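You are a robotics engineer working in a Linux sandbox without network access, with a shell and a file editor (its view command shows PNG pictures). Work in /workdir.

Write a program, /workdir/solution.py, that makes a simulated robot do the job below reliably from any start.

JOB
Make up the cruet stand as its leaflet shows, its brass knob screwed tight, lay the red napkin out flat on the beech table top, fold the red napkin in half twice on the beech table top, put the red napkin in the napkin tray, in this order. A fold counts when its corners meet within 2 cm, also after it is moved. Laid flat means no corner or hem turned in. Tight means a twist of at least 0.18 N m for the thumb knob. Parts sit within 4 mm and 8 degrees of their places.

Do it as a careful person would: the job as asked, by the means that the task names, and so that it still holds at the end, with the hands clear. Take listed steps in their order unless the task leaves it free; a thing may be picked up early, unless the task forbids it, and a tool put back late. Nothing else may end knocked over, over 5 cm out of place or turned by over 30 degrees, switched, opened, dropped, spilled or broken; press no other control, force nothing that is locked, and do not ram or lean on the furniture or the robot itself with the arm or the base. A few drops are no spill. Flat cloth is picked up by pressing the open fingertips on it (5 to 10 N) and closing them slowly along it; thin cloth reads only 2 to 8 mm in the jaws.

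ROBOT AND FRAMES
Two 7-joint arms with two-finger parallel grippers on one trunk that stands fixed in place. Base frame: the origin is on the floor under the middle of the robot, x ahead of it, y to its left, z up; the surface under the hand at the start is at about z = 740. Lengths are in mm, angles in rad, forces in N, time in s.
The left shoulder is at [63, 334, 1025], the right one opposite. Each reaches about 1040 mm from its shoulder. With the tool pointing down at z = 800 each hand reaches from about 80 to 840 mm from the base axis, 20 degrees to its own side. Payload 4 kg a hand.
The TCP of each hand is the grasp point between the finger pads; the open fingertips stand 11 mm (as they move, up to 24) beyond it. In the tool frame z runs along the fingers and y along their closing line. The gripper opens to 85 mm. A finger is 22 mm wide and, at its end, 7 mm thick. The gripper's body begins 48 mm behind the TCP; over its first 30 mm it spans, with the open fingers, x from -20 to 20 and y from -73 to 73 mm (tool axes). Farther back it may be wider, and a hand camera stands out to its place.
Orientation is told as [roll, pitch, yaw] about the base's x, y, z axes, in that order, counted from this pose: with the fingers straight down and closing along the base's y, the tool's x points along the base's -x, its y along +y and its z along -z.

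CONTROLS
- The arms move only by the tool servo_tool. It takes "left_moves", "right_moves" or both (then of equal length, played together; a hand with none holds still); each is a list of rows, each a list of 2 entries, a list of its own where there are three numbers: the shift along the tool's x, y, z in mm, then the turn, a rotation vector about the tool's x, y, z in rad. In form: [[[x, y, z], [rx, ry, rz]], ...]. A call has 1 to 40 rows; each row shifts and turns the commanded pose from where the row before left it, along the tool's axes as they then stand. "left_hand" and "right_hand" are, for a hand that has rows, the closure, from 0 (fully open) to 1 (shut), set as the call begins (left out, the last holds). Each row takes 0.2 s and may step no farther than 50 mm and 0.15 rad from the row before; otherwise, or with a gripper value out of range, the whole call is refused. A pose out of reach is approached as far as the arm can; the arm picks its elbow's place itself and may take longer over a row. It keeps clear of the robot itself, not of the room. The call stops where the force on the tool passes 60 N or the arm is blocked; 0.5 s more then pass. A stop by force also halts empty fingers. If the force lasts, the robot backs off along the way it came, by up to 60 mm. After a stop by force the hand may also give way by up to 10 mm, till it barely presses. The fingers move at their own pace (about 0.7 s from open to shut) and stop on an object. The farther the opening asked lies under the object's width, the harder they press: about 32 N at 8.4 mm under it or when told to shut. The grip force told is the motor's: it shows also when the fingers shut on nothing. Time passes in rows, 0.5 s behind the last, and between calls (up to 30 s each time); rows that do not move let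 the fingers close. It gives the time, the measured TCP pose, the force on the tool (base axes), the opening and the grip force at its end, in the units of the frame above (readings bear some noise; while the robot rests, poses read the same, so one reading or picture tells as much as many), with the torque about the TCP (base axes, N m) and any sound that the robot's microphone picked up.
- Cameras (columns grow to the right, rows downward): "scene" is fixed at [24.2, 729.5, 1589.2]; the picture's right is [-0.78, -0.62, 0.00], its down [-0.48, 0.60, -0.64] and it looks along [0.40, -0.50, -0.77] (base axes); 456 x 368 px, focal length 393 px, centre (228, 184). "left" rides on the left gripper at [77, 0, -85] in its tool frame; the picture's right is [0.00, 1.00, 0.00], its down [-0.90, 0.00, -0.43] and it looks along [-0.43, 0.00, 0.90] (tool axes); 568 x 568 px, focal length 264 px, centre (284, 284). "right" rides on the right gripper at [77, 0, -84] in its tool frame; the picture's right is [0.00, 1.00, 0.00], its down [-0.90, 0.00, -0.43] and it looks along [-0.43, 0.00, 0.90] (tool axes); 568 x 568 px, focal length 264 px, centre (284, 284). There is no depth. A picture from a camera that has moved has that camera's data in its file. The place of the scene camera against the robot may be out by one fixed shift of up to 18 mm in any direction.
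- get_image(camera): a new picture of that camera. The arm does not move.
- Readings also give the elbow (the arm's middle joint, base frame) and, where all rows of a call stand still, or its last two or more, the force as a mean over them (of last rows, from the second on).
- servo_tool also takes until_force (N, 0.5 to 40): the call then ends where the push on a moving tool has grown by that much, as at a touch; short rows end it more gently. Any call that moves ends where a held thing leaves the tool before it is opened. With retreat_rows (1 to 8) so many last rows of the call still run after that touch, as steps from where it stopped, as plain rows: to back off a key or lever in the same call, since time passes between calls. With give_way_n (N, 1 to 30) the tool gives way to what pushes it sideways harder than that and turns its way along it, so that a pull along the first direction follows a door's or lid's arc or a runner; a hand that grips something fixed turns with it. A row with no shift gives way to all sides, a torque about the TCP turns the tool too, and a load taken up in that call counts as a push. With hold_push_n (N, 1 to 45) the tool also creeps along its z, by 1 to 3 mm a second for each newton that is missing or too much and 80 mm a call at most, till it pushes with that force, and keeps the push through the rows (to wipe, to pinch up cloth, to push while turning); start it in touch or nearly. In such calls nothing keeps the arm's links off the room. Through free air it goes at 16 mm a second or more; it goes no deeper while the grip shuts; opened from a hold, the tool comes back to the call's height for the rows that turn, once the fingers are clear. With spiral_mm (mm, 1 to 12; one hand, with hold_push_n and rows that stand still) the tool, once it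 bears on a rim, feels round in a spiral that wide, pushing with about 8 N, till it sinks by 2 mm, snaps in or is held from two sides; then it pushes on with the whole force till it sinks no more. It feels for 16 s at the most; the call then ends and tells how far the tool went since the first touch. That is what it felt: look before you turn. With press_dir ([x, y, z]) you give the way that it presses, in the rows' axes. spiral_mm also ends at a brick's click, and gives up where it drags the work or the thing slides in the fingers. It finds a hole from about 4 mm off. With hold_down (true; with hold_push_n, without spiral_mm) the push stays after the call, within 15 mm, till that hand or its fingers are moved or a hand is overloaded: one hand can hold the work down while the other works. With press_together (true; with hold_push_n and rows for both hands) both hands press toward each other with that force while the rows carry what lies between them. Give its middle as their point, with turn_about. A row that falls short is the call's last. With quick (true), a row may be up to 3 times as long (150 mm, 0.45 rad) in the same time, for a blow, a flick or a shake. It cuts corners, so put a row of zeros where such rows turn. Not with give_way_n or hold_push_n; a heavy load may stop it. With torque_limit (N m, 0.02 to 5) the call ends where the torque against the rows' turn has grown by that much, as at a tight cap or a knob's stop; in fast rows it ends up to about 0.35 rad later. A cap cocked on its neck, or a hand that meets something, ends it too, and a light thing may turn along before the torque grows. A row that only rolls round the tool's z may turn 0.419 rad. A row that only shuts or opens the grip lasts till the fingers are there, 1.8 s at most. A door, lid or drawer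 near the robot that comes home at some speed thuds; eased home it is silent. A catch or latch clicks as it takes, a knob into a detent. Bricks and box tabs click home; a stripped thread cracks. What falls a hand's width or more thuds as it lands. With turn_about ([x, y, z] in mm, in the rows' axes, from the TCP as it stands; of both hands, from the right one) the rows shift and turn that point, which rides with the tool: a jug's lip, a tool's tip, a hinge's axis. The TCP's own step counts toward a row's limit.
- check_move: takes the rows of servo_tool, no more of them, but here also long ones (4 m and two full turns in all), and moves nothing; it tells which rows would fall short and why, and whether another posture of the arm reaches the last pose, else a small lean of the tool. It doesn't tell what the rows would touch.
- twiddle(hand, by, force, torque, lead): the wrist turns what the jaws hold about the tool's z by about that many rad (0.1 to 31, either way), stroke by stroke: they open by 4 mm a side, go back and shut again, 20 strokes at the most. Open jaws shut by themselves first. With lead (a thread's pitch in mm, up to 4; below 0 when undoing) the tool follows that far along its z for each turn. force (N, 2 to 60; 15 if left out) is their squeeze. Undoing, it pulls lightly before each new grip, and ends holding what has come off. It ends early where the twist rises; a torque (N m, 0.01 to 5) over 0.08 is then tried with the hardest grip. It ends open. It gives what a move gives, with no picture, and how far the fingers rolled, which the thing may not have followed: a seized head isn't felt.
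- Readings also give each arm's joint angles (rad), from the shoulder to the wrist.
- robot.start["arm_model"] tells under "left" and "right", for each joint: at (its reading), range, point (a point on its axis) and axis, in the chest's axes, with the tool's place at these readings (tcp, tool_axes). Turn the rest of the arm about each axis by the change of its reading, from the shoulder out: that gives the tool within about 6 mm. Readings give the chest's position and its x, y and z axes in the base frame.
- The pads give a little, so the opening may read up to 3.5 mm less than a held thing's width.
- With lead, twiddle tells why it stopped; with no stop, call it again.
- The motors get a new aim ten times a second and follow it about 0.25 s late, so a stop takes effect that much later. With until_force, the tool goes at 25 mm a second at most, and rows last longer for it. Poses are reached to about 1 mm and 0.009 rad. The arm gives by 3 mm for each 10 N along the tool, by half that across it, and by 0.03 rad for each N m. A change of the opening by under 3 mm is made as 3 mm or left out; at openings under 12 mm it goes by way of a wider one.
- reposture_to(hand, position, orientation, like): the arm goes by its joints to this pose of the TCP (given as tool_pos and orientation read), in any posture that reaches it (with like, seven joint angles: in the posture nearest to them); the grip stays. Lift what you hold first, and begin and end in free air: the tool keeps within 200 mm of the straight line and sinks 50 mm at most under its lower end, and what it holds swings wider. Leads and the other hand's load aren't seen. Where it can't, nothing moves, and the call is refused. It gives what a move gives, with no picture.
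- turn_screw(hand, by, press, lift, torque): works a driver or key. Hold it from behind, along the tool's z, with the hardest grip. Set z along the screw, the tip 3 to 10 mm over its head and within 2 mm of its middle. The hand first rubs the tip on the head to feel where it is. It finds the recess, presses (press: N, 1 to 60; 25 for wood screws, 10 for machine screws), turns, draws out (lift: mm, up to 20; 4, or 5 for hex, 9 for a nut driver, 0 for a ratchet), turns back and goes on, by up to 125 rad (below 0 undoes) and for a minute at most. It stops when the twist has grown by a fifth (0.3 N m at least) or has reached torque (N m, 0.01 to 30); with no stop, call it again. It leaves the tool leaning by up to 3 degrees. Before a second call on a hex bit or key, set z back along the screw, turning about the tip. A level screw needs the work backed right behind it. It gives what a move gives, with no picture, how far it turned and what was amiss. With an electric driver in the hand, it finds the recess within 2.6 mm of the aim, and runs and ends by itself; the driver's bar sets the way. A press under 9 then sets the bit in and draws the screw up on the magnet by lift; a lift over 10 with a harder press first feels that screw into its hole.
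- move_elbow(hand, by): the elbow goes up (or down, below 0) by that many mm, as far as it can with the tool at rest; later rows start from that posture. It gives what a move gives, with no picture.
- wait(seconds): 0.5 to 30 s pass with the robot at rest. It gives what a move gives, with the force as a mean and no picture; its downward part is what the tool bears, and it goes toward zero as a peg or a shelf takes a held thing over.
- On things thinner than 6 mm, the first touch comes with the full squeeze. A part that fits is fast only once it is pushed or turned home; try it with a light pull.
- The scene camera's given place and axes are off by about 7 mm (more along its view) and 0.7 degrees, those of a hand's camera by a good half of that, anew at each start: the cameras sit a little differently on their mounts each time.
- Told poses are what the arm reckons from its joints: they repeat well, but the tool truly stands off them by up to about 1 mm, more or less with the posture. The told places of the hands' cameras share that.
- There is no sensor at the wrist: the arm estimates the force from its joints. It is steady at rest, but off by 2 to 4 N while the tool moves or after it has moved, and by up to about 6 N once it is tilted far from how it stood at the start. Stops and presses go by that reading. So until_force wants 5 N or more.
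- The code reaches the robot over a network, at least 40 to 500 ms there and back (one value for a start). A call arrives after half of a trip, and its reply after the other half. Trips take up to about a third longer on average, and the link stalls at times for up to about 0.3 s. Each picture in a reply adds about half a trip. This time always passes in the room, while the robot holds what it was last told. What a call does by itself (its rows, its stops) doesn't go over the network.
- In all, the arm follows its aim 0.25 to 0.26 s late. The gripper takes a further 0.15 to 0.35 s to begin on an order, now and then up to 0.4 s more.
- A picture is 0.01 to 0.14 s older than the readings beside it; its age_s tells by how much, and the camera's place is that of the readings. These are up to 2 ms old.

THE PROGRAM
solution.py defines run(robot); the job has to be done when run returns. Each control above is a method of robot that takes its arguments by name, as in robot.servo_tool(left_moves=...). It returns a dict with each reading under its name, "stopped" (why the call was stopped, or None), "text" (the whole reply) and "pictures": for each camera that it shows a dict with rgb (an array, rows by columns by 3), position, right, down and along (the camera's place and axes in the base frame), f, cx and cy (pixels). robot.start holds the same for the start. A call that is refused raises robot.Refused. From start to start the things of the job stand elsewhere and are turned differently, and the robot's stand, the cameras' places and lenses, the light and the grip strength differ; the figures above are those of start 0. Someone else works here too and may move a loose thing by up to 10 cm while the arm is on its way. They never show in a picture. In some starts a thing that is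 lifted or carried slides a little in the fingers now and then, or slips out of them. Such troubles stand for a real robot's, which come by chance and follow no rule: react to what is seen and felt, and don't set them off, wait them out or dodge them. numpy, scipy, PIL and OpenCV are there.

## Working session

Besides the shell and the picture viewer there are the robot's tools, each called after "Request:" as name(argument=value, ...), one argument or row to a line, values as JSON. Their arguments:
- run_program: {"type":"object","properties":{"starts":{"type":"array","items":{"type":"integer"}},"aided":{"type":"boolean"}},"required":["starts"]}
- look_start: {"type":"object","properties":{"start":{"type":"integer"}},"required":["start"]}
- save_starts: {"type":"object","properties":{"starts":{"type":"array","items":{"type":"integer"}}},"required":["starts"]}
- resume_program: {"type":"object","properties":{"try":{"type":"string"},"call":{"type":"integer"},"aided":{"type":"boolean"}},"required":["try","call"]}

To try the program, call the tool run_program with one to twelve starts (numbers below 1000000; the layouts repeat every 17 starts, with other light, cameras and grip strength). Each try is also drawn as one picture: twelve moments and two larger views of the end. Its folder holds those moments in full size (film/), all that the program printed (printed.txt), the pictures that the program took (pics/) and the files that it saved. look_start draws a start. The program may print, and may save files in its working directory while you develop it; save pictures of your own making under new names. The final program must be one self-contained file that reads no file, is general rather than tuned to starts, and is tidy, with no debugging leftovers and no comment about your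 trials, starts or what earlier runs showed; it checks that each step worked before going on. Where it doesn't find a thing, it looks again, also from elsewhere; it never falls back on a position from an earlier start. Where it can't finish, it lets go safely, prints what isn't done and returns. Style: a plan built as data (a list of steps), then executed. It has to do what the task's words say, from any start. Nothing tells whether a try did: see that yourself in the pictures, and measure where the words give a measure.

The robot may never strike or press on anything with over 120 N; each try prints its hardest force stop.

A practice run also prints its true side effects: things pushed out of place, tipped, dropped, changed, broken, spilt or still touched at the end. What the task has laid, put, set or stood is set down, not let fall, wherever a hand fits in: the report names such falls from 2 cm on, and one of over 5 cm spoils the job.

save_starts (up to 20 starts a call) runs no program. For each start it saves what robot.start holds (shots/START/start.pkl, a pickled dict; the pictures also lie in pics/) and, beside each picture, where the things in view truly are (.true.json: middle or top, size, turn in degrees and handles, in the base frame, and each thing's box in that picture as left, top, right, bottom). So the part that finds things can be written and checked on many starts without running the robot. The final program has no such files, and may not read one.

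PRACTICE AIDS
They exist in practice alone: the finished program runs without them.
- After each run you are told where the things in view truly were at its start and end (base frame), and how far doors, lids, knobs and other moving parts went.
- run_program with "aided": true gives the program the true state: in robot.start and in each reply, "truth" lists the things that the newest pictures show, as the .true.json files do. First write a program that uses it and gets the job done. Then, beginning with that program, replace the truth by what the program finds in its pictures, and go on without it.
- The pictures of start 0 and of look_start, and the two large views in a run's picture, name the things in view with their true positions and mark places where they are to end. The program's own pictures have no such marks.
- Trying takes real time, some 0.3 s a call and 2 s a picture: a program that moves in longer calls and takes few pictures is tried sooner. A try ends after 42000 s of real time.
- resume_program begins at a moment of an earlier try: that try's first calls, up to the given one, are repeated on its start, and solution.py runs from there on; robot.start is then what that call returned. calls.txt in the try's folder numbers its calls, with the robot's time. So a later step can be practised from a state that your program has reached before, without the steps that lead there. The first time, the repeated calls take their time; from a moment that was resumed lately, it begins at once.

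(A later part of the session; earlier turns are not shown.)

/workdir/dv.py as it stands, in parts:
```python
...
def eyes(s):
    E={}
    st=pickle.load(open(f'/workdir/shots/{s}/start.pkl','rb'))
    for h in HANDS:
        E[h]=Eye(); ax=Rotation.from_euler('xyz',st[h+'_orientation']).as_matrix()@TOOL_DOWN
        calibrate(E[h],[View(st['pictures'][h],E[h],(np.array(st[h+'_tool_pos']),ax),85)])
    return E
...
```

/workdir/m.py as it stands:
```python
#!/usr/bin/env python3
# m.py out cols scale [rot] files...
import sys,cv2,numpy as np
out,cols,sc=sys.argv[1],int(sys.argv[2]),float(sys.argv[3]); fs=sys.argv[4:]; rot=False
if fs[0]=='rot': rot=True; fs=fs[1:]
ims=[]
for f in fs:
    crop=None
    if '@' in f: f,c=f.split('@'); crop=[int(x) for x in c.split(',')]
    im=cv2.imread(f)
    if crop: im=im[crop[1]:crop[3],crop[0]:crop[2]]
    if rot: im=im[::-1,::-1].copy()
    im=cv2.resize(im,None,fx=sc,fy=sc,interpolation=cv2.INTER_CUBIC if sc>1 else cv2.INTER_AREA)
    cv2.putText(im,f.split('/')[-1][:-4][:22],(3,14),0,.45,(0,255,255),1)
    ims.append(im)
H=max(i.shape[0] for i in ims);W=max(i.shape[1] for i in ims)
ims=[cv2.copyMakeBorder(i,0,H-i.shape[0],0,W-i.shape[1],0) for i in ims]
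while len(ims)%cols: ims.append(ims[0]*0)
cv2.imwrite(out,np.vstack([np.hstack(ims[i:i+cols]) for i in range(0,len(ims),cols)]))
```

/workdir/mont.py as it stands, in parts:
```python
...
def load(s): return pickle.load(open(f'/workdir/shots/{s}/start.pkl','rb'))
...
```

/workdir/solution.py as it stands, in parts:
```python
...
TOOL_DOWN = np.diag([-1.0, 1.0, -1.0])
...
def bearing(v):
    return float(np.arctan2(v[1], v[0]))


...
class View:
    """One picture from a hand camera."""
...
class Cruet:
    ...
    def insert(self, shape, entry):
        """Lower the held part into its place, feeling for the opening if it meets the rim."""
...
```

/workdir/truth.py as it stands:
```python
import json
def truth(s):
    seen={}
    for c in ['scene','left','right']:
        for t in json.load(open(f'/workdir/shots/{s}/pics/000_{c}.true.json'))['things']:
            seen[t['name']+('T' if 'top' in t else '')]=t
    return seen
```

```bash
cd /workdir; ls exp runs | tr '\n' ' '; echo; cat src/d_place.py; sed -n 1,219p src/b_vision.py
```

```text
exp: c1.py c2.py c3.py c4.py cl.py common.py e1.py e10.py e2.py e3.py e4.py e5.py e6.py e7.py e8.py e9.py f1.py f2.py flip.py g1.py g10.py g11.py g12.py g13.py g14.py g15.py g2.py g3.py g4.py g5.py g6.py g7.py g8.py g9.py h1.py h2.py h3.py h4.py h5.py h6.py k1.py old_classical.txt old_foldline.txt old_slay1.txt old_slay2.txt r1.py t1.py t2.py t3.py  runs: 002_start0 003_start0 004_start0 005_start0 006_start0 006_start12 006_start15 007_start0 007_start13 007_start9 008_start0 009_start0 010_start0 011_start0 012_start0 013_start0 014_start0 015_start0 016_start1 016_start10 016_start11 016_start12 016_start2 016_start3 016_start4 016_start5 016_start6 016_start7 016_start8 016_start9 017_start17 018_start18 018_start19 018_start21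 018_start22 018_start23 018_start25 018_start26 018_start27 018_start28 018_start30 018_start31 018_start33 019_start10 019_start3 020_start1 020_start10 020_start4 021_start0 022_start10 022_start12 022_start9 023_start0 024_start0 025_start0 026_start0 027_start0 028_start0 029_start0 030_start0 031_start0 032_start0 033_start0 034_start0 035_start0 036_start0 037_start0 038_start0 039_start0 040_start0 041_start0 042_start0 043_start0 044_start0 045_start0 046_start0 047_start0 048_start0 049_start0 050_start0 051_start0 052_start0 053_start0 054_start0 055_start0 056_start0 057_start0 058_start0 059_start0 060_start0 061_start0 062_start0 063_start0 064_start0 065_start0 066_start0 067_start0 068_start0 069_start0 070_start0 071_start0 072_start0 073_start0 074_start0 075_start0 076_start0 077_start0 078_start0 079_start0 080_start0 081_start0 082_start0 083_start0 084_start0 085_start0 


# ---------------------------------------------------------------- the workplace

CLEAR = ROD_TOP + 24
PARKED = {"left": np.array([400.0, 420.0, 1080.0]), "right": np.array([400.0, -420.0, 1080.0])}


class Workplace:
    """The robot at the table: looking, and crossing the table above all that stands on it."""

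    def __init__(self, robot):
        self.body = Body(robot)
        self.eyes = {hand: Eye() for hand in HANDS}
        self.table = None

    def look(self, hand):
        picture = self.body.call("get_image", camera=hand)["pictures"][hand]
        return View(picture, self.eyes[hand], self.body.pose(hand), self.body.width(hand))

    def travel(self, hand, position, axes, level=CLEAR + 14, opening=None, then=()):
        """Rise to a level and cross to above a position; the hand turns only well back from the leaflet."""
        body = self.body
        here, start_axes = body.aim[hand]
        start, end = at(here, max(here[2], level)), at(position, max(position[2], level))

        def kept_back(point):
            limit = self.table.leaflet_foot - 40 + 0.37 * (point[2] - 900) if self.table else np.inf
            return np.r_[min(point[0], limit), point[1:]] if point[2] < 1040 else point

        for point, wanted, crossing in ((start, start_axes, False), (kept_back(start), start_axes, False),
                                        (kept_back(end), axes, True), (end, axes, False)):
            if crossing or np.linalg.norm(point - body.aim[hand][0]) > 1:
                body.go(hand, point, body.leaning(hand, point, wanted, 0.985), unwind=crossing,
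                        opening=opening if crossing else None, then=[(position, axes), *then])

    def view_from(self, hand, position, axes):
        self.travel(hand, position, axes, opening=FULL_OPENING)
        return self.look(hand)

    def lower(self, hand, position, axes, force=10):
        """Go down to a pose, feeling for things in the way."""
        for _ in range(3):
            before = self.body.pose(hand)[0]
            if not self.body.go(hand, position, axes, step=20, until_force=force):
                return
            if np.linalg.norm(self.body.pose(hand)[0] - before) < 6:
                break
        raise Failed(f"something is in the way of the {hand} hand")

    def withdraw(self, hand):
        """Raise an empty hand clear of the table, whatever posture it was left in."""
        position = self.body.aim[hand][0]
        try:
            self.travel(hand, position, self.body.aim[hand][1], CLEAR + 60)
            self.travel(hand, position, TOOL_DOWN, CLEAR + 60, opening=FULL_OPENING)
        except OutOfReach:
            self.body.untangle(hand)

    def park(self, hand):
        self.travel(hand, PARKED[hand], TOOL_DOWN)


# ---------------------------------------------------------------- cameras

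TABLE = 740.0
ENDLESS = 9.0

# Bounds on log brightness, log red/green and log green/blue, each counted from the beech top's.
TINTS = {
    "beech": ((-0.9, 0.6), (-0.07, 0.075), (-0.10, 0.11)),
    "blue": ((-1.0, 0.3), (-0.50, -0.25), (-0.65, -0.37)),
    "grey": ((-0.9, 0.1), (-0.23, -0.07), (-0.37, -0.15)),
    "white": ((-0.7, ENDLESS), (-0.22, -0.02), (-0.33, -0.09)),
    "steel": ((-0.7, ENDLESS), (-0.24, -0.04), (-0.36, -0.12)),
    "black": ((-ENDLESS, -0.5), (-0.35, 0.075), (-0.50, 0.12)),
    "yellow": ((-1.7, ENDLESS), (-0.04, 0.40), (0.25, ENDLESS)),
    "green": ((-2.0, 0.2), (-ENDLESS, -0.12), (-0.08, 0.45)),
    "brown": ((-1.4, -0.2), (0.06, 0.30), (-0.08, 0.32)),
    "red": ((-ENDLESS, ENDLESS), (0.36, ENDLESS), (-0.50, -0.02)),
    "hole": ((-ENDLESS, -1.15), (-ENDLESS, ENDLESS), (-ENDLESS, ENDLESS)),
}
TINT_SOFTNESS = np.array([0.2, 0.03, 0.06])

# Edges of one open fingertip in the tool frame, each with its brighter side on the right.
FINGER_EDGES = (((11, 44.1, -26), (11, 44.1, 3)), ((11, 49.4, -6), (11, 49.4, -24)),
                ((7, 42.5, 9.2), (-7, 42.5, 9.2)), ((-10.5, 42.5, 1), (-10.5, 42.5, -16)))
MOUNT_SPREAD = np.array([4.0, 4.0, 7.0, 0.007, 0.007, 0.007])


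def pick(image, pixels, outside=0.0):
    """Values of an image at (column, row) positions."""
    return ndimage.map_coordinates(image, [pixels[..., 1], pixels[..., 0]], order=1, cval=outside)


def mesh(xs, ys, z):
    return np.stack(np.broadcast_arrays(np.asarray(xs, float)[:, None], np.asarray(ys, float)[None], float(z)), -1)


def ring(count):
    angles = np.arange(count) * 2 * np.pi / count
    return np.stack([np.cos(angles), np.sin(angles), 0 * angles], 1)


def hand_boxes(opening):
    """The gripper as boxes (lowest corner, highest corner) in the tool frame."""
    gap, tip = opening / 2, tip_reach(opening)
    finger = [((-11, gap, tip - 8), (11, gap + 7.5, tip)), ((-11, gap, tip - 30), (11, gap + 12, tip - 8)),
              ((-14, gap, tip - 48), (14, gap + 22, tip - 30))]
    mirrored = [((low[0], -high[1], low[2]), (high[0], -low[1], high[2])) for low, high in finger]
    wide = 62 + 0.13 * opening
    rest = [((-20, -wide + 14, -48), (20, -gap, tip - 48)), ((-20, gap, -48), (20, wide - 14, tip - 48)),
            ((-20, -wide, -78), (20, wide, -48)), ((-44, -wide, -110), (44, wide, -78)),
            ((-48, -48, -300), (48, 48, -110)), ((40, -26, -125), (100, 26, -70))]
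    return np.array(finger + mirrored + rest, float)


def clearance(position, axes, opening, cloud):
    """The least distance between the gripper in this pose and a cloud of points."""
    boxes, local = hand_boxes(opening), (cloud - position) @ axes
    gaps = np.maximum(np.maximum(boxes[:, :1] - local, local - boxes[:, 1:]), 0)
    return float(np.linalg.norm(gaps, axis=2).min())


def droop(axes, opening):
    """How far the gripper's lowest corner hangs under the TCP."""
    return float(-(hand_boxes(opening) * axes[2]).min(1).sum(1).min())


class Eye:
    """What has been learnt about a hand camera: how it sits on its mount and how it renders beech."""

    def __init__(self):
        self.mount = np.zeros(6)
        self.beech = None


class View:
    """One picture from a hand camera."""

    def __init__(self, picture, eye, tool, opening):
        self.eye, self.tool, self.opening = eye, tool, opening
        self.focal, self.middle = picture["f"], np.array([picture["cx"], picture["cy"]]) - 0.5
        axes = np.array([picture["right"], picture["down"], picture["along"]], float).T
        self.told = np.array(picture["position"], float), Rotation.from_matrix(axes).as_matrix()
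        rgb = np.asarray(picture["rgb"], np.float32)
        self.light = np.log(rgb.mean(2) + 10)
        logs = np.log(cv2.GaussianBlur(rgb, (0, 0), 0.6) + 6)
        self.logs = np.dstack([logs.mean(2), logs[..., 0] - logs[..., 1], logs[..., 1] - logs[..., 2]])
        self.channels = np.array([self.light, 1.5 * self.logs[..., 1], self.logs[..., 2]])
        self.cache = {}

    def camera(self, mount=None):
        mount = self.eye.mount if mount is None else mount
        return self.told[0] + self.told[1] @ mount[:3], self.told[1] @ turn(mount[3:])

    def project(self, points, mount=None):
        position, axes = self.camera(mount)
        local = (points - position) @ axes
        return local[..., :2] / np.maximum(local[..., 2:], 1.0) * self.focal + self.middle

    def from_tool(self, points):
        return self.tool[0] + np.asarray(points, float) @ self.tool[1].T

    def clear(self):
        """1 where the picture is not taken up by the gripper."""
        if "clear" not in self.cache:
            mask = self.cache["clear"] = np.ones(self.light.shape, np.float32)
            for low, high in hand_boxes(self.opening)[:-2]:
                corners = np.array(list(itertools.product(*zip(low - 1.5, high + 1.5))))
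                corners[:, 0] = np.minimum(corners[:, 0], 30)
                pixels = np.clip(self.project(self.from_tool(corners)), -2000, 2000)
                cv2.fillConvexPoly(mask, cv2.convexHull(pixels.astype(np.int32)), 0)
            mask[int(0.8 * len(mask)):] = 0
        return self.cache["clear"]

    def colours(self):
        """Log brightness, red/green and green/blue, counted from the beech top's."""
        if "colours" not in self.cache:
            colours = self.cache["colours"] = self.logs - self.eye.beech
            beech = (np.abs(colours) < [0.9, 0.04, 0.06]).all(2) & (self.clear() > 0)
            if beech.sum() > 5000:
                colours[..., 0] -= np.median(colours[beech, 0])
        return self.cache["colours"]

    def tint(self, name):
        """From -1 where a pixel surely lacks this tint to 1 where it has it; 0 behind the gripper."""
        if name not in self.cache:
            low, high = np.array(TINTS[name]).T
            margin = np.minimum(self.colours() - low, high - self.colours()) / TINT_SOFTNESS
            self.cache[name] = (np.clip(margin.min(2), -1, 1) * self.clear()).astype(np.float32)
        return self.cache[name]

    def tint_at(self, name, points):
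        return pick(self.tint(name), self.project(points))

    def sees(self, points):
        return pick(self.clear(), self.project(points))

    def contour(self, points, tangents, mount=None, coloured=False):
        """An edge in the picture, for fit_edges."""
        image = self.channels if coloured else self.light
        return image, self.project(points, mount), self.project(points + 0.3 * tangents, mount)


def mean_tint(views, name, points):
    seen = sum(view.sees(points) for view in views)
    return sum(view.tint_at(name, points) for view in views) / np.maximum(seen, 1.0)


def right_of(pixels, ahead):
    along = ahead - pixels
    along /= np.maximum(np.linalg.norm(along, axis=-1, keepdims=True), 1e-9)
    return np.stack([-along[..., 1], along[..., 0]], -1)


def find_edges(image, pixels, ahead, reach):
    """The steepest edge near each point of a contour: its place, the normal, and whether it is there at all.

    In a grey image only a rise to the right counts; in a stack of channels any change does."""
    normals, steps = right_of(pixels, ahead), np.arange(-reach - 1.5, reach + 1.6, 0.125)
    lines = pixels[:, None] + normals[:, None] * steps[:, None]

    def slope(channel):
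        profile = sum(pick(channel, lines + side * normals[:, None, ::-1] * [1, -1], np.nan) for side in (-1, 0, 1))
        return np.nan_to_num(ndimage.gaussian_filter1d(profile / 3, 6, axis=1, order=1)[:, 12:-12] * 8)

    rise = slope(image) if image.ndim == 2 else np.linalg.norm([slope(channel) for channel in image], axis=0)
    return pixels + normals * steps[12:-12][rise.argmax(1), None], normals, rise.max(1) > 0.04


def fit_edges(contours, guess, spread, reaches):
    """Parameters that lay contours(parameters) on the pictures' edges, and how many of their points then fit."""
    guess = best = np.array(guess, float)
    for reach in reaches:
        edges = [find_edges(*contour, reach) for contour in contours(best)]

        def gaps(trial):
            return np.concatenate([((contour[1] - place) * normal).sum(1)[found]
                                   for contour, (place, normal, found) in zip(contours(trial), edges)])

        def misses(trial):
            scale = max(reach / 5, 0.5)
            sizes = gaps(trial) / scale
            return np.r_[(trial - guess) / spread, scale * np.sign(sizes) * np.sqrt(np.log1p(sizes ** 2))]

        best = guess + spread * optimize.least_squares(lambda x: misses(guess + spread * x), (best - guess) / spread,
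                                                       ftol=1e-5).x
    return best, int((np.abs(gaps(best)) < 0.8).sum())


def finger_contour(views):
    """The open fingertips as a function of the mount, in the median of these pictures."""
    image, view = np.median([view.light for view in views], 0), views[0]
    lines = [(np.array(a) * [1, side, 1], np.array(b) * [1, side, 1], side)
             for a, b in FINGER_EDGES for side in (1, -1)]
    points = view.from_tool(np.vstack([np.linspace(a, b, 12) for a, b, _ in lines]))
    tangents = np.repeat([unit(b - a) * side for a, b, side in lines], 12, 0) @ view.tool[1].T
    return lambda mount: (image, *view.contour(points, tangents, mount)[1:])


def calibrate(eye, views):
    """Learn a camera's mount from its own fingertips, and its colour of beech, from views of the table."""
    contour = finger_contour(views)
    image = cv2.GaussianBlur(contour(np.zeros(6))[0], (0, 0), 1.2)

    def contrast(mount):
        _, pixels, ahead = contour(mount)
        across = 2 * right_of(pixels, ahead)
        return np.clip(pick(image, pixels + across) - pick(image, pixels - across), -0.4, 0.4).sum()

    sideways, forward = np.arange(-9, 9.1, 1.5), np.arange(-18, 18.1, 3.0)
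    rough = max((np.r_[shift, 0, 0, 0] for shift in itertools.product(sideways, sideways, forward)), key=contrast)
    eye.mount, fitting = fit_edges(lambda mount: [contour(mount)], rough, MOUNT_SPREAD, (5, 3, 2))
    if fitting < 48:
        raise Failed("the camera does not show the fingertips clearly")
    samples = np.vstack([view.logs[20:300:4, 80:-80:4].reshape(-1, 3) for view in views])
    woody = samples[(samples[:, 1] > 0.04) & (samples[:, 1] < 0.3) & (samples[:, 2] > 0.06) & (samples[:, 2] < 0.5)]
    eye.beech = np.median(woody, 0)
    eye.beech = np.median(woody[(np.abs(woody - eye.beech) < [0.5, 0.05, 0.08]).all(1)], 0)
```

```bash
cd /workdir; for r in 009 010 011 023 024; do d=$(ls -d runs/${r}_* | head -1); echo == $d; ls $d | tr '\n' ' '; cat $d/printed.txt | head -20; done; cat dv.py fm.sh sh.sh mk.sh; grep -n "class Table" -A62 src/c_things.py
```

```text
== runs/009_start0
calls.txt film film.png log.txt pics printed.txt solution.py == runs/010_start0
calls.txt film film.png log.txt pics printed.txt solution.py == runs/011_start0
calls.txt film film.png log.txt pics printed.txt solution.py == runs/023_start0
calls.txt data.pkl film film.png log.txt pics printed.txt solution.py Traceback (most recent call last):
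  File "<frozen runpy>", line 203, in _run_module_as_main
  File "<frozen runpy>", line 88, in _run_code
  File "solution.py", line 1514, in run
    top(b,'begin',c)
    ~~~^^^^^^^^^^^^^
  File "solution.py", line 1474, in top
    q=pic(b,h); im=ortho(q,c); C=corners(b)
                                 ~~~~~~~^^^
  File "solution.py", line 1451, in corners
    def corners(b): return np.array(nap(b)['own_corners'])
                                    ~~~^^^
  File "solution.py", line 1449, in nap
    if t: KN['red napkin']=t
          ^^
NameError: name 'KN' is not defined
== runs/024_start0
calls.txt data.pkl film film.png log.txt pics printed.txt s01_begin.png s02_pinched.png s03_up.png s04_taut.png s05_far.png s06_laid.png s07_opened.png s08_end.png solution.py begin call 4 open 0.84 [[645, 264, 741], [368, 227, 742], [372, -65, 741], [647, -43, 741]] sides [307, 279, 292, 275] diag [427, 388]
pinched [('left', 2.3), ('right', 2.3)]
sep 220.95542593242064 219.9379198139973
end call 31 open 0.95 [[672, 238, 741], [378, 204, 741], [346, -61, 741], [661, -79, 741]] sides [317, 295, 266, 315] diag [442, 400]
"""offline: exec the sources, load the hand views of a run"""
import glob,pickle,cv2,numpy as np,re
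exec(''.join(open(f).read() for f in sorted(glob.glob('/workdir/src/[a-y]_*.py'))))
def records(run):
    with open(glob.glob(f'/workdir/runs/{run}*/data.pkl')[0] if '_' not in run else f'/workdir/runs/{run}/data.pkl','rb') as f:
        while True:
            try: yield pickle.load(f)
            except EOFError: return
def eyes(s):
    E={}
    st=pickle.load(open(f'/workdir/shots/{s}/start.pkl','rb'))
    for h in HANDS:
        E[h]=Eye(); ax=Rotation.from_euler('xyz',st[h+'_orientation']).as_matrix()@TOOL_DOWN
        calibrate(E[h],[View(st['pictures'][h],E[h],(np.array(st[h+'_tool_pos']),ax),85)])
    return E
def view(r,E):
    p=dict(r['pic']); p['rgb']=cv2.imdecode(p['png'],1); h=r['cam']; n=r['now']
    v=View(p,E[h],(np.array(n[h+'_tool_pos']),Rotation.from_euler('xyz',n[h+'_orientation']).as_matrix()@TOOL_DOWN),n[h+'_grip_width']); v.rgb=p['rgb']; v.n=r['n']; v.cam=h
    t=[t for t in r['truth'] or [] if t['name']=='red napkin']; v.C=np.array(t[0]['own_corners']) if t else None; v.open=t[0].get('lies_open') if t else None
    return v
def views(run,s=0):
    E=eyes(s); return [view(r,E) for r in records(run) if r['cam']!='scene']
def top(v,pts):
    px=v.project(pts).astype(np.float32); return cv2.remap(v.rgb,px[...,0],px[...,1],cv2.INTER_LINEAR)
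def up(im): return np.ascontiguousarray(im[::-1,::-1])
#!/bin/bash
# hand crops + fold views of the latest run in one picture
cd /workdir; d=$(ls -d runs/*/ | tail -1); rm -f v/a.png v/b.png v/c.png
n=$(ls $d/s??_*l.png 2>/dev/null | wc -l)
[ $n -gt 0 ] && python3 m.py v/b.png $n 0.8 $(for p in $d/s??_*l.png $d/s??_*r.png; do echo $p@134,190,434,390; done)
python3 m.py v/c.png 4 0.7 $(ls $d/s??_*.png | grep -v '[lr].png')
python3 - <<'P'
import cv2,numpy as np,os
I=[cv2.imread(f) for f in('v/b.png','v/c.png') if os.path.exists(f)]; w=max(i.shape[1] for i in I)
cv2.imwrite('v/a.png',np.vstack([np.pad(i,((0,0),(0,w-i.shape[1]),(0,0))) for i in I]))
P
#!/bin/bash
rm -f /workdir/v/a.png
# sh.sh run cols scale : montage of s??_*.png of the latest (or given) run
cd /workdir; r=${3:-$(ls -d runs/* | tail -1)}; python3 m.py v/a.png ${1:-4} ${2:-0.7} $r/s[0-9]*.png
#!/bin/bash
cd /workdir; cat src/[a-y]_*.py src/z_dev.py "$@" > solution.py; python3 -m py_compile solution.py
346:class Table:
347-    """The beech top: its front and left edges, where it is bare, and where the leaflet stands on it."""
348-
349-    CELL = 5.0
350-    XS, YS = np.arange(150, 1150, CELL), np.arange(-750, 900, CELL)
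351-
352-    def __init__(self, views, stand):
353-        self.plane = mesh(self.XS, self.YS, TABLE)
354-        beech = np.max([view.tint_at("beech", self.plane) for view in views], 0) > 0.2
355-        labels, _ = ndimage.label(ndimage.binary_opening(beech, iterations=2))
356-        self.bare = labels == np.bincount(labels.ravel())[1:].argmax() + 1
357-        self.front = self.XS[np.argmax(self.bare.sum(1) > 60)]
358-        self.left = self.YS[::-1][np.argmax(self.bare.sum(0)[::-1] > 30)]
359-        x, y = self.plane[..., 0], self.plane[..., 1]
360-        back = ~self.bare & (x > self.front + 380) & (y < self.left - 10) & (y > self.left - 560)
361-        back &= stand.outside_by(self.plane) > 8
362-        labels, count = ndimage.label(ndimage.binary_opening(back, np.ones((13, 13))))
363-        sheet = labels == np.bincount(labels.ravel())[1:].argmax() + 1
364-        self.leaflet_foot = x[sheet].min()
365-        across = y[sheet & (x < self.leaflet_foot + 60)]
366-        self.leaflet_span = across.min(), across.max()
367-
368-    def leaflet_cloud(self):
369-        face = mesh(np.arange(0, 100, 3.0), np.arange(self.leaflet_span[0] - 5, self.leaflet_span[1] + 15, 10), 0)
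370-        face[..., 2] = 2.7 * face[..., 0]
371-        return face.reshape(-1, 3) + [self.leaflet_foot, 0, TABLE]
372-
373-    def may_bear(self, points):
374-        """Where a loose part can rest: on the beech top or the table beside it, off the leaflet and the basket."""
375-        x, y = points[..., 0], points[..., 1]
376-        behind = (x > self.leaflet_foot + 10) & (y > self.leaflet_span[0])
377-        behind |= (x > self.front + 240) & (y < self.left - 550)
378-        return (x > self.front - 3) & (x < self.front + 600) & (y < self.left + 200) & (y > self.left - 680) & ~behind
```

```bash
cd /workdir; for f in e7 e8 e9 f1 f2; do echo "== $f"; cat exp/$f.py; done; for r in 008 009 010 011; do tail -45 runs/${r}_start0/solution.py | md5sum; done; python3 - <<'P'
from truth import truth
import json
for t in truth(0).values() if isinstance(truth(0),dict) else truth(0):
    if any(k in t['name'] for k in('napkin','basket')): print(json.dumps(t))
P
```

```text
== e7
def run(robot):
    b=Body(robot); T=np.array([648,100,740.]); pic(b,'right'); C=corners(b); c=np.array(thing(b,'red napkin')['centre'])
    ctr=T+[-130,-10,0]
    b.go('right',[450,-150,1000])
    e=unit(at(C[1]-C[2],0))
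    Y=pinch2(b,{'left':C[1]-e*18+np.array([12,0,0]),'right':C[2]+e*28+np.array([12,0,0])},bearing(e)+np.pi/2,op=32)
    lay4(b,ctr,Y)
    park(b,'left'); top_view(b,'right',ctr,1060)
== e8
def run(robot):
    b=Body(robot); T=np.array([648,100,740.]); pic(b,'right'); C=corners(b); c=np.array(thing(b,'red napkin')['centre'])
    ctr=T+[-140,-5,0]
    b.go('right',[450,-150,1000])
    e=unit(at(C[0]-C[3],0))
    Y=pinch2(b,{'left':C[0]-e*24-np.array([8,0,0]),'right':C[3]+e*20-np.array([8,0,0])},bearing(e)+np.pi/2,op=32)
    lay5(b,ctr,Y)
    park(b,'left'); top_view(b,'right',ctr,1060)
== e9
def run(robot):
    global DEV_LOG
    b=Body(robot); pic(b,'right'); C=corners(b); h='right'; DEV_LOG=False
    def P(u,v): return (C[2]*(1-v)+C[1]*v)*(1-u)+(C[3]*(1-v)+C[0]*v)*u
    tests=[(1,.2,-10,0,32,6,0),(1,.5,-10,0,32,9,0),(1,.8,-10,0,32,6,1),(0,.2,10,0,45,6,0),(0,.5,10,0,45,9,0),(0,.8,10,0,45,6,1),
           (.85,.35,0,0,24,6,0),(.85,.65,0,0,24,9,1),(.2,.35,0,0,60,6,0),(.2,.65,0,0,32,4,0),(.3,.5,0,0,32,14,0)]
    for u,v,dx,yaw,op,F,slow in tests:
        p=P(u,v)+[dx,0,0]
        b.go(h,at(p,800),down(yaw),opening=op); b.go(h,at(p,772)); b.go(h,at(p,750),until_force=6); z0=b.pose(h)[0][2]
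        b.play({h:[b.aim[h]]*3},hold_push_n=F); z1=b.pose(h)[0][2]; f1=b.force(h)[2]
        t=b.now['time_s']; ws=[]
        for w in (list(np.arange(op-8,8,-8))+[0] if slow else [0]):
            b.jaws(h,w,rows=2,hold_push_n=F); ws.append(b.width(h))
        t=b.now['time_s']-t; w=b.width(h); g=b.now[h+'_grip_force']; z2=b.pose(h)[0][2]; aim=b.aim[h][0]
        b.shift(h,[0,0,14]); pic(b,h)
        log((u,v,op,F,slow),'z',z0,z1,z2,'f',f1,'t',round(t,1),ws,g,'lifted',b.width(h),b.now[h+'_grip_force'])
        b.go(h,at(p,z2+1)); b.jaws(h,op); b.shift(h,[0,0,30])
    top_view(b,'right',[500,90],1060)
== f1
def run(robot):
    w,b=workplace(robot); c=(500,70); pic(b,'right'); C=corners(b)
    m=at(C.mean(0),0); n=unit(at(C[2]+C[3]-C[0]-C[1],0)); e=across(n); ang=bearing(e)
    R={'left':down(ang+np.pi),'right':down(ang)}
    b.go('right',at(m+e*10,900),R['right'],opening=85,unwind=True); cl=Cloth([w.look('right')],m+e*80)
    hem=cl.edge(cl.on_stripe(m+e*25,e),-e); print(m,hem)
    spine=cl.edge(cl.on_stripe(m+e*130,e),e)
    pts={'right':cl.on_stripe(hem+e*17,e),'left':cl.on_stripe(spine-e*15,e)}; print(hem,pts)
    b.go('right',at(pts['right']-e*10,884),R['right'],opening=44)
    b.go('left',at(pts['left']+e*40+[0,100,0],900),R['left'],unwind=True)
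    hover(b,pts,R,45); snap(b,'hover','right')
    nip(b,HANDS,7); snap(b,'B','right'); show(b,'B')
    sep=float(np.linalg.norm((tipxy(b,'left')-tipxy(b,'right'))[:2])); m=(tipxy(b,'left')+tipxy(b,'right'))/2; ang=bearing(tipxy(b,'left')-tipxy(b,'right'))
    lay_line(b,m,n,ang,sep,R,[(0,790)]); snap(b,'790','right'); show(b,'790')
    sep+=5; lay_line(b,m,n,ang,sep,R,[(0,830),(-60,920)]); show(b,'up'); snap(b,'up','right')
    lay_line(b,m,n,ang,sep,R,[(-100,905),(-20,860),(70,790),(120,754)])
    b.play({h:[b.aim[h]] for h in HANDS},{h:44 for h in HANDS}); snap(b,'opened','right')
    rise(b,HANDS,60)
    C=top(b,'fold2',c); show(b,'fold2')
== f2
def gp(b,n):
    pic(b,'left'); C=corners(b); print(n,'0-3',(C[0]-C[3]).astype(int).tolist(),'1-2',(C[1]-C[2]).astype(int).tolist(),'x',C[:,0].astype(int).tolist(),'z',C[:,2].astype(int).tolist(),'F',np.round(b.force('left')-b.force('right')).tolist(),b.width('left'),b.width('right'))
def run(robot):
    b=Body(robot); c=(500,70); pic(b,'right'); C=corners(b)
    ml,mr=(C[0]+C[3])/2,(C[1]+C[2])/2; e=unit(at(ml-mr,0)); ang=bearing(e); n=np.array([-e[1],e[0],0])
    pts={'left':ml-e*13,'right':mr+e*13}
    R={'left':down(ang+np.pi),'right':down(ang+np.pi)}
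    b.move({'right':(at(pts['right']+[0,-60,0],1000),R['right'])},unwind=True)
    pinch(b,pts,R,op=42); sep=tipsep(b); m=(tipxy(b,'left')+tipxy(b,'right'))/2; print(m,sep)
    snap(b,'pinched','left'); gp(b,'pinched')
    lay_line(b,m,n,ang,sep,R,[(0,800)]); gp(b,'800')
    lay_line(b,m,n,ang,sep,R,[(0,860)]); gp(b,'860')
    lay_line(b,m,n,ang,sep,R,[(60,920)]); gp(b,'up'); robot.wait(seconds=2); gp(b,'waited'); snap(b,'hang','right')
    for d in (-8,5,10,0):
        lay_line(b,m,n,ang,sep+d,R,[(60,920)]); gp(b,f'sep{d}')
    for i in range(3): lay_line(b,m+e*0,n,ang,sep,R,[(60,890),(60,920)],step=45)
    gp(b,'shaken')
    lay_line(b,m,n,ang,sep,R,[(100,915),(40,850),(-50,775),(-100,752)]); gp(b,'laid')
    b.play({h:[b.aim[h]] for h in HANDS},{h:40 for h in HANDS})
    rise(b,HANDS,60)
    C=top(b,'fold1',c); gp(b,'fold1')
2dd31677a973449d8c7e3fd2cde4f5ca  -
a9f40296c471b165d8db53efa059fb0f  -
88fedfe6fa6f87e7862e83d9b6d7d4d3  -
941814f8eb840e1d3999965a7430c8b7  -
{"name": "red napkin", "centre": [765.0, -213.0, 770.0], "corners": [[862.0, -172.0, 757.0], [734.0, -90.0, 763.0], [663.0, -251.0, 756.0], [801.0, -341.0, 757.0]], "top_z": 801.0, "own_corners": [[749.0, -84.0, 759.0], [663.0, -251.0, 756.0], [801.0, -341.0, 757.0], [862.0, -172.0, 757.0]], "lies_open": 0.32, "box": [176, 344, 301, 421]}
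{"name": "napkin tray", "top": [458.0, -220.0, 745.0], "size": [222.0, 222.0], "yaw": -90.0}
{"name": "napkin tray", "centre": [458.0, -220.0, 754.0], "size": [236.0, 236.0, 28.0], "yaw": -90.0, "tilt": 0, "foot_top_z": [740.0, 768.0], "box": [114, 137, 295, 299]}
```

View /workdir/runs/011_start0/film.png

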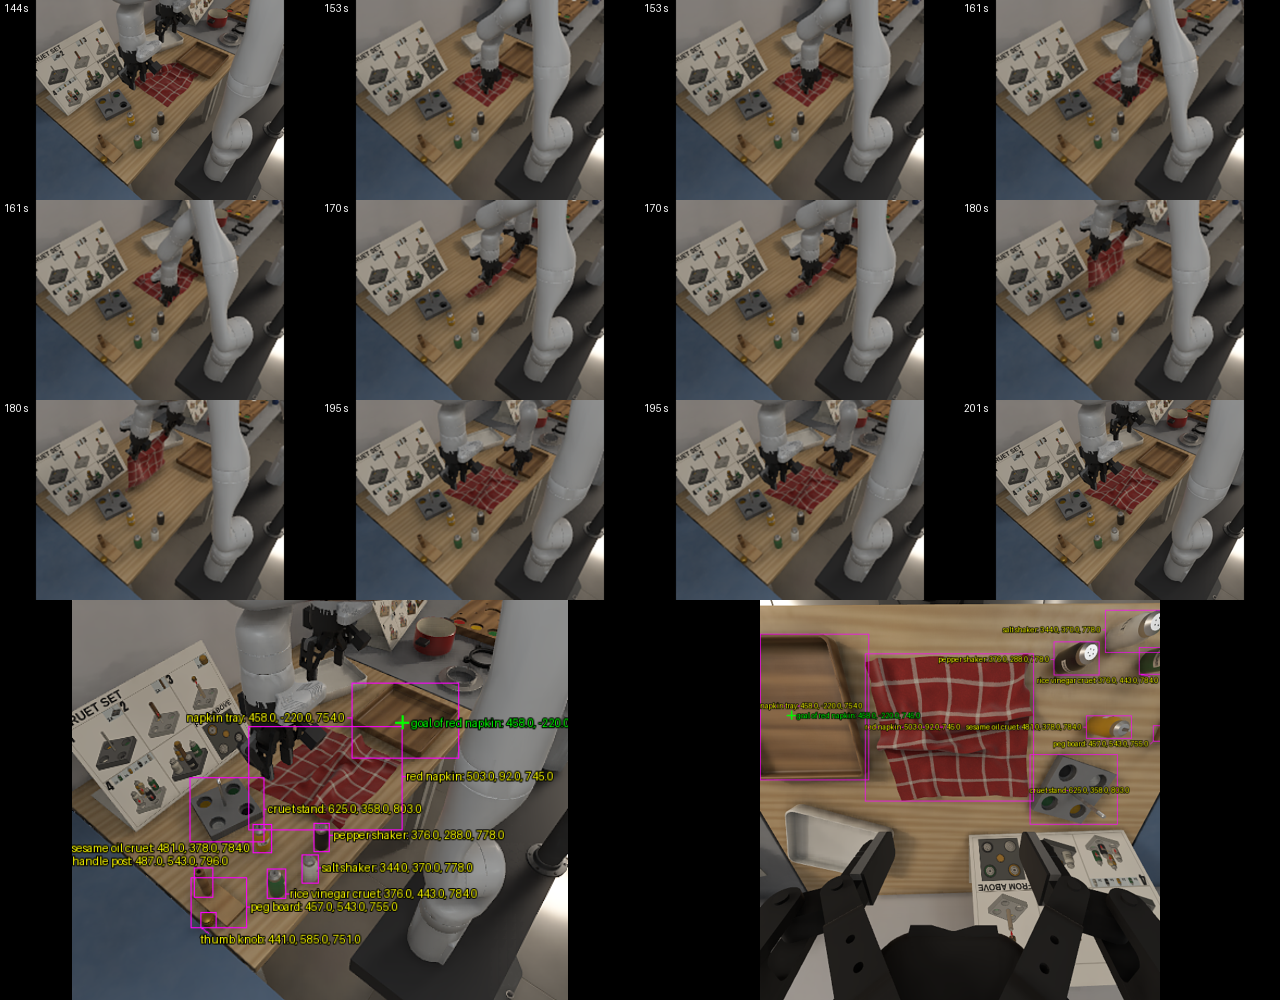

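```bash
cd /workdir; cat > /tmp/heap.py <<'P'
import sys; sys.path.insert(0,'/workdir')
from dv import *
from truth import truth
ims=[]
for s in range(17):
    st=pickle.load(open(f'/workdir/shots/{s}/start.pkl','rb'))
    T=[t for t in truth(s) if t['name']=='red napkin'][0]
    E=eyes(s); h='right'
    v=View(st['pictures'][h],E[h],(np.array(st[h+'_tool_pos']),Rotation.from_euler('xyz',st[h+'_orientation']).as_matrix()@TOOL_DOWN),85); v.rgb=st['pictures'][h]['rgb']
    C=np.array(T['own_corners']); c=np.array(T['centre'])
    print(s,c.tolist(),'yaw',round(np.degrees(bearing(C[3]-C[1]))),C.astype(int).tolist(),T['lies_open'],T['top_z'])
P
python3 /tmp/heap.py; tail -40 runs/008_start0/solution.py; grep -n "def lay4" -A22 runs/011_start0/solution.py; grep -n "def lay5" -A22 runs/011_start0/solution.py
```

```text
    both(x0+S*0.15,740+S*0.85,s,step=20)
    both(x0+S*0.6,740+S*0.4,s,step=20)
    both(x0+S-5,772,s,step=20)
    b.play({h:[b.aim[h]] for h in HANDS},{h:40 for h in HANDS})
    b.move({h:(b.aim[h][0]+[15,0,80],None) for h in HANDS})
def near(b,h,y):
    y0=bearing(-b.aim[h][1][:,0]); return y if abs(wrap(y-y0))<np.pi/2 else y+np.pi
def pinch2(b,pts,yaw,op=40,z=740,F=6):
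    Y={h:best_yaw(b,h,at(p,z+80),[yaw,yaw+np.pi]) for h,p in pts.items()}
    R={h:lean_for(b,h,at(p,z+80),Y[h]) for h,p in pts.items()}
    for h,p in pts.items():
        b.go(h,at(p,z)-R[h][:,2]*120,R[h],opening=op,unwind=True)
    for h,p in pts.items():
        b.go(h,at(p,z)-R[h][:,2]*35); b.go(h,at(p,z)-R[h][:,2]*10,until_force=6); b.jaws(h,0,rows=3,hold_push_n=F)
    return Y
def lay2(b,ctr,Y,S=285):
    x0=ctr[0]-S/2
    def both(x,z,sep,lean=0,**k):
        return b.move({'left':([x,ctr[1]+sep/2,z],down(Y['left'],lean,0)),'right':([x,ctr[1]-sep/2,z],down(Y['right'],lean,0))},**k)
    sep=apart(b.aim['left'][0],b.aim['right'][0])
    b.move({h:(b.aim[h][0]+[0,0,130],None) for h in HANDS},step=25)
    both(x0+40,1070,sep-15,step=30)
    both(x0+40,1070,sep+90,step=10,until_force=5)
    s=b.pose('left')[0][1]-b.pose('right')[0][1]; log('sep',s); pic(b,'left')
    s-=16
    both(x0-40,740+S+35,s,step=25)
    both(x0+S*0.15,740+S*0.8,s,step=20)
    both(x0+S*0.6,740+S*0.3,s,step=20)
    both(x0+S-40,780,s,step=20)
    both(x0+S-15,768,s,step=10)
    b.play({h:[b.aim[h]] for h in HANDS},{h:45 for h in HANDS})
    b.move({h:(b.aim[h][0]+[0,0,80],None) for h in HANDS})
def run(robot):
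    b=Body(robot); T=np.array([648,100,740.]); pic(b,'right'); C=corners(b); c=np.array(thing(b,'red napkin')['centre'])
    ctr=T+[-150,-20,0]
    b.go('right',[450,-150,1000])
    e=unit(at(C[0]-C[3],0)); n=np.cross(UP,e); n*=np.sign(n@(c-C[0]))
    Y=pinch2(b,{'left':C[0]-e*25+n*12,'right':C[3]+e*22+n*12},bearing(e)+np.pi/2)
    rot=wrap(np.pi/2-bearing(e)); lay2(b,ctr,{h:Y[h]+rot for h in HANDS})
    park(b,'left'); top_view(b,'right',ctr,1060)
346:def lay4(b,ctr,Y,S=300):
347-    x0=ctr[0]+S/2
348-    def both(x,z,sep,lean=0,**k):
349-        R={h:down(Y[h],lean,0) for h in HANDS}
350-        return b.move({h:(np.array([x,ctr[1]+s*sep/2,z])-R[h][:,2]*24,R[h]) for h,s in zip(HANDS,(1,-1))},**k)
351-    sep=apart(b.aim['left'][0],b.aim['right'][0])
352-    b.move({h:(b.aim[h][0]+[0,0,140],None) for h in HANDS},step=25)
353-    both(x0-40,1060,sep-15,0.5,step=30)
354-    both(x0-40,1060,sep+90,0.5,step=10,until_force=5)
355-    s=b.pose('left')[0][1]-b.pose('right')[0][1]; log('sep',s); pic(b,'left')
356-    s-=12
357-    both(x0+40,740+S+10,s,0.6,step=25)
358-    both(x0-80,740+S*0.75,s,0.3,step=20)
359-    both(x0-S*0.7,740+S*0.25,s,step=20)
360-    both(x0-S+50,758,s,step=20)
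361-    both(x0-S+12,745,s,step=10)
362-    b.play({h:[b.aim[h]] for h in HANDS},{h:40 for h in HANDS})
363-    b.move({h:(b.aim[h][0]+[0,0,80],None) for h in HANDS})
364-def run(robot):
365-    b=Body(robot); T=np.array([648,100,740.]); pic(b,'right'); C=corners(b); c=np.array(thing(b,'red napkin')['centre'])
366-    ctr=T+[-130,-10,0]
367-    b.go('right',[450,-150,1000])
368-    e=unit(at(C[1]-C[2],0))Traceback (most recent call last):
  File "/tmp/heap.py", line 7, in <module>
    T=[t for t in truth(s) if t['name']=='red napkin'][0]
                              ~^^^^^^^^
TypeError: string indices must be integers, not 'str'
```

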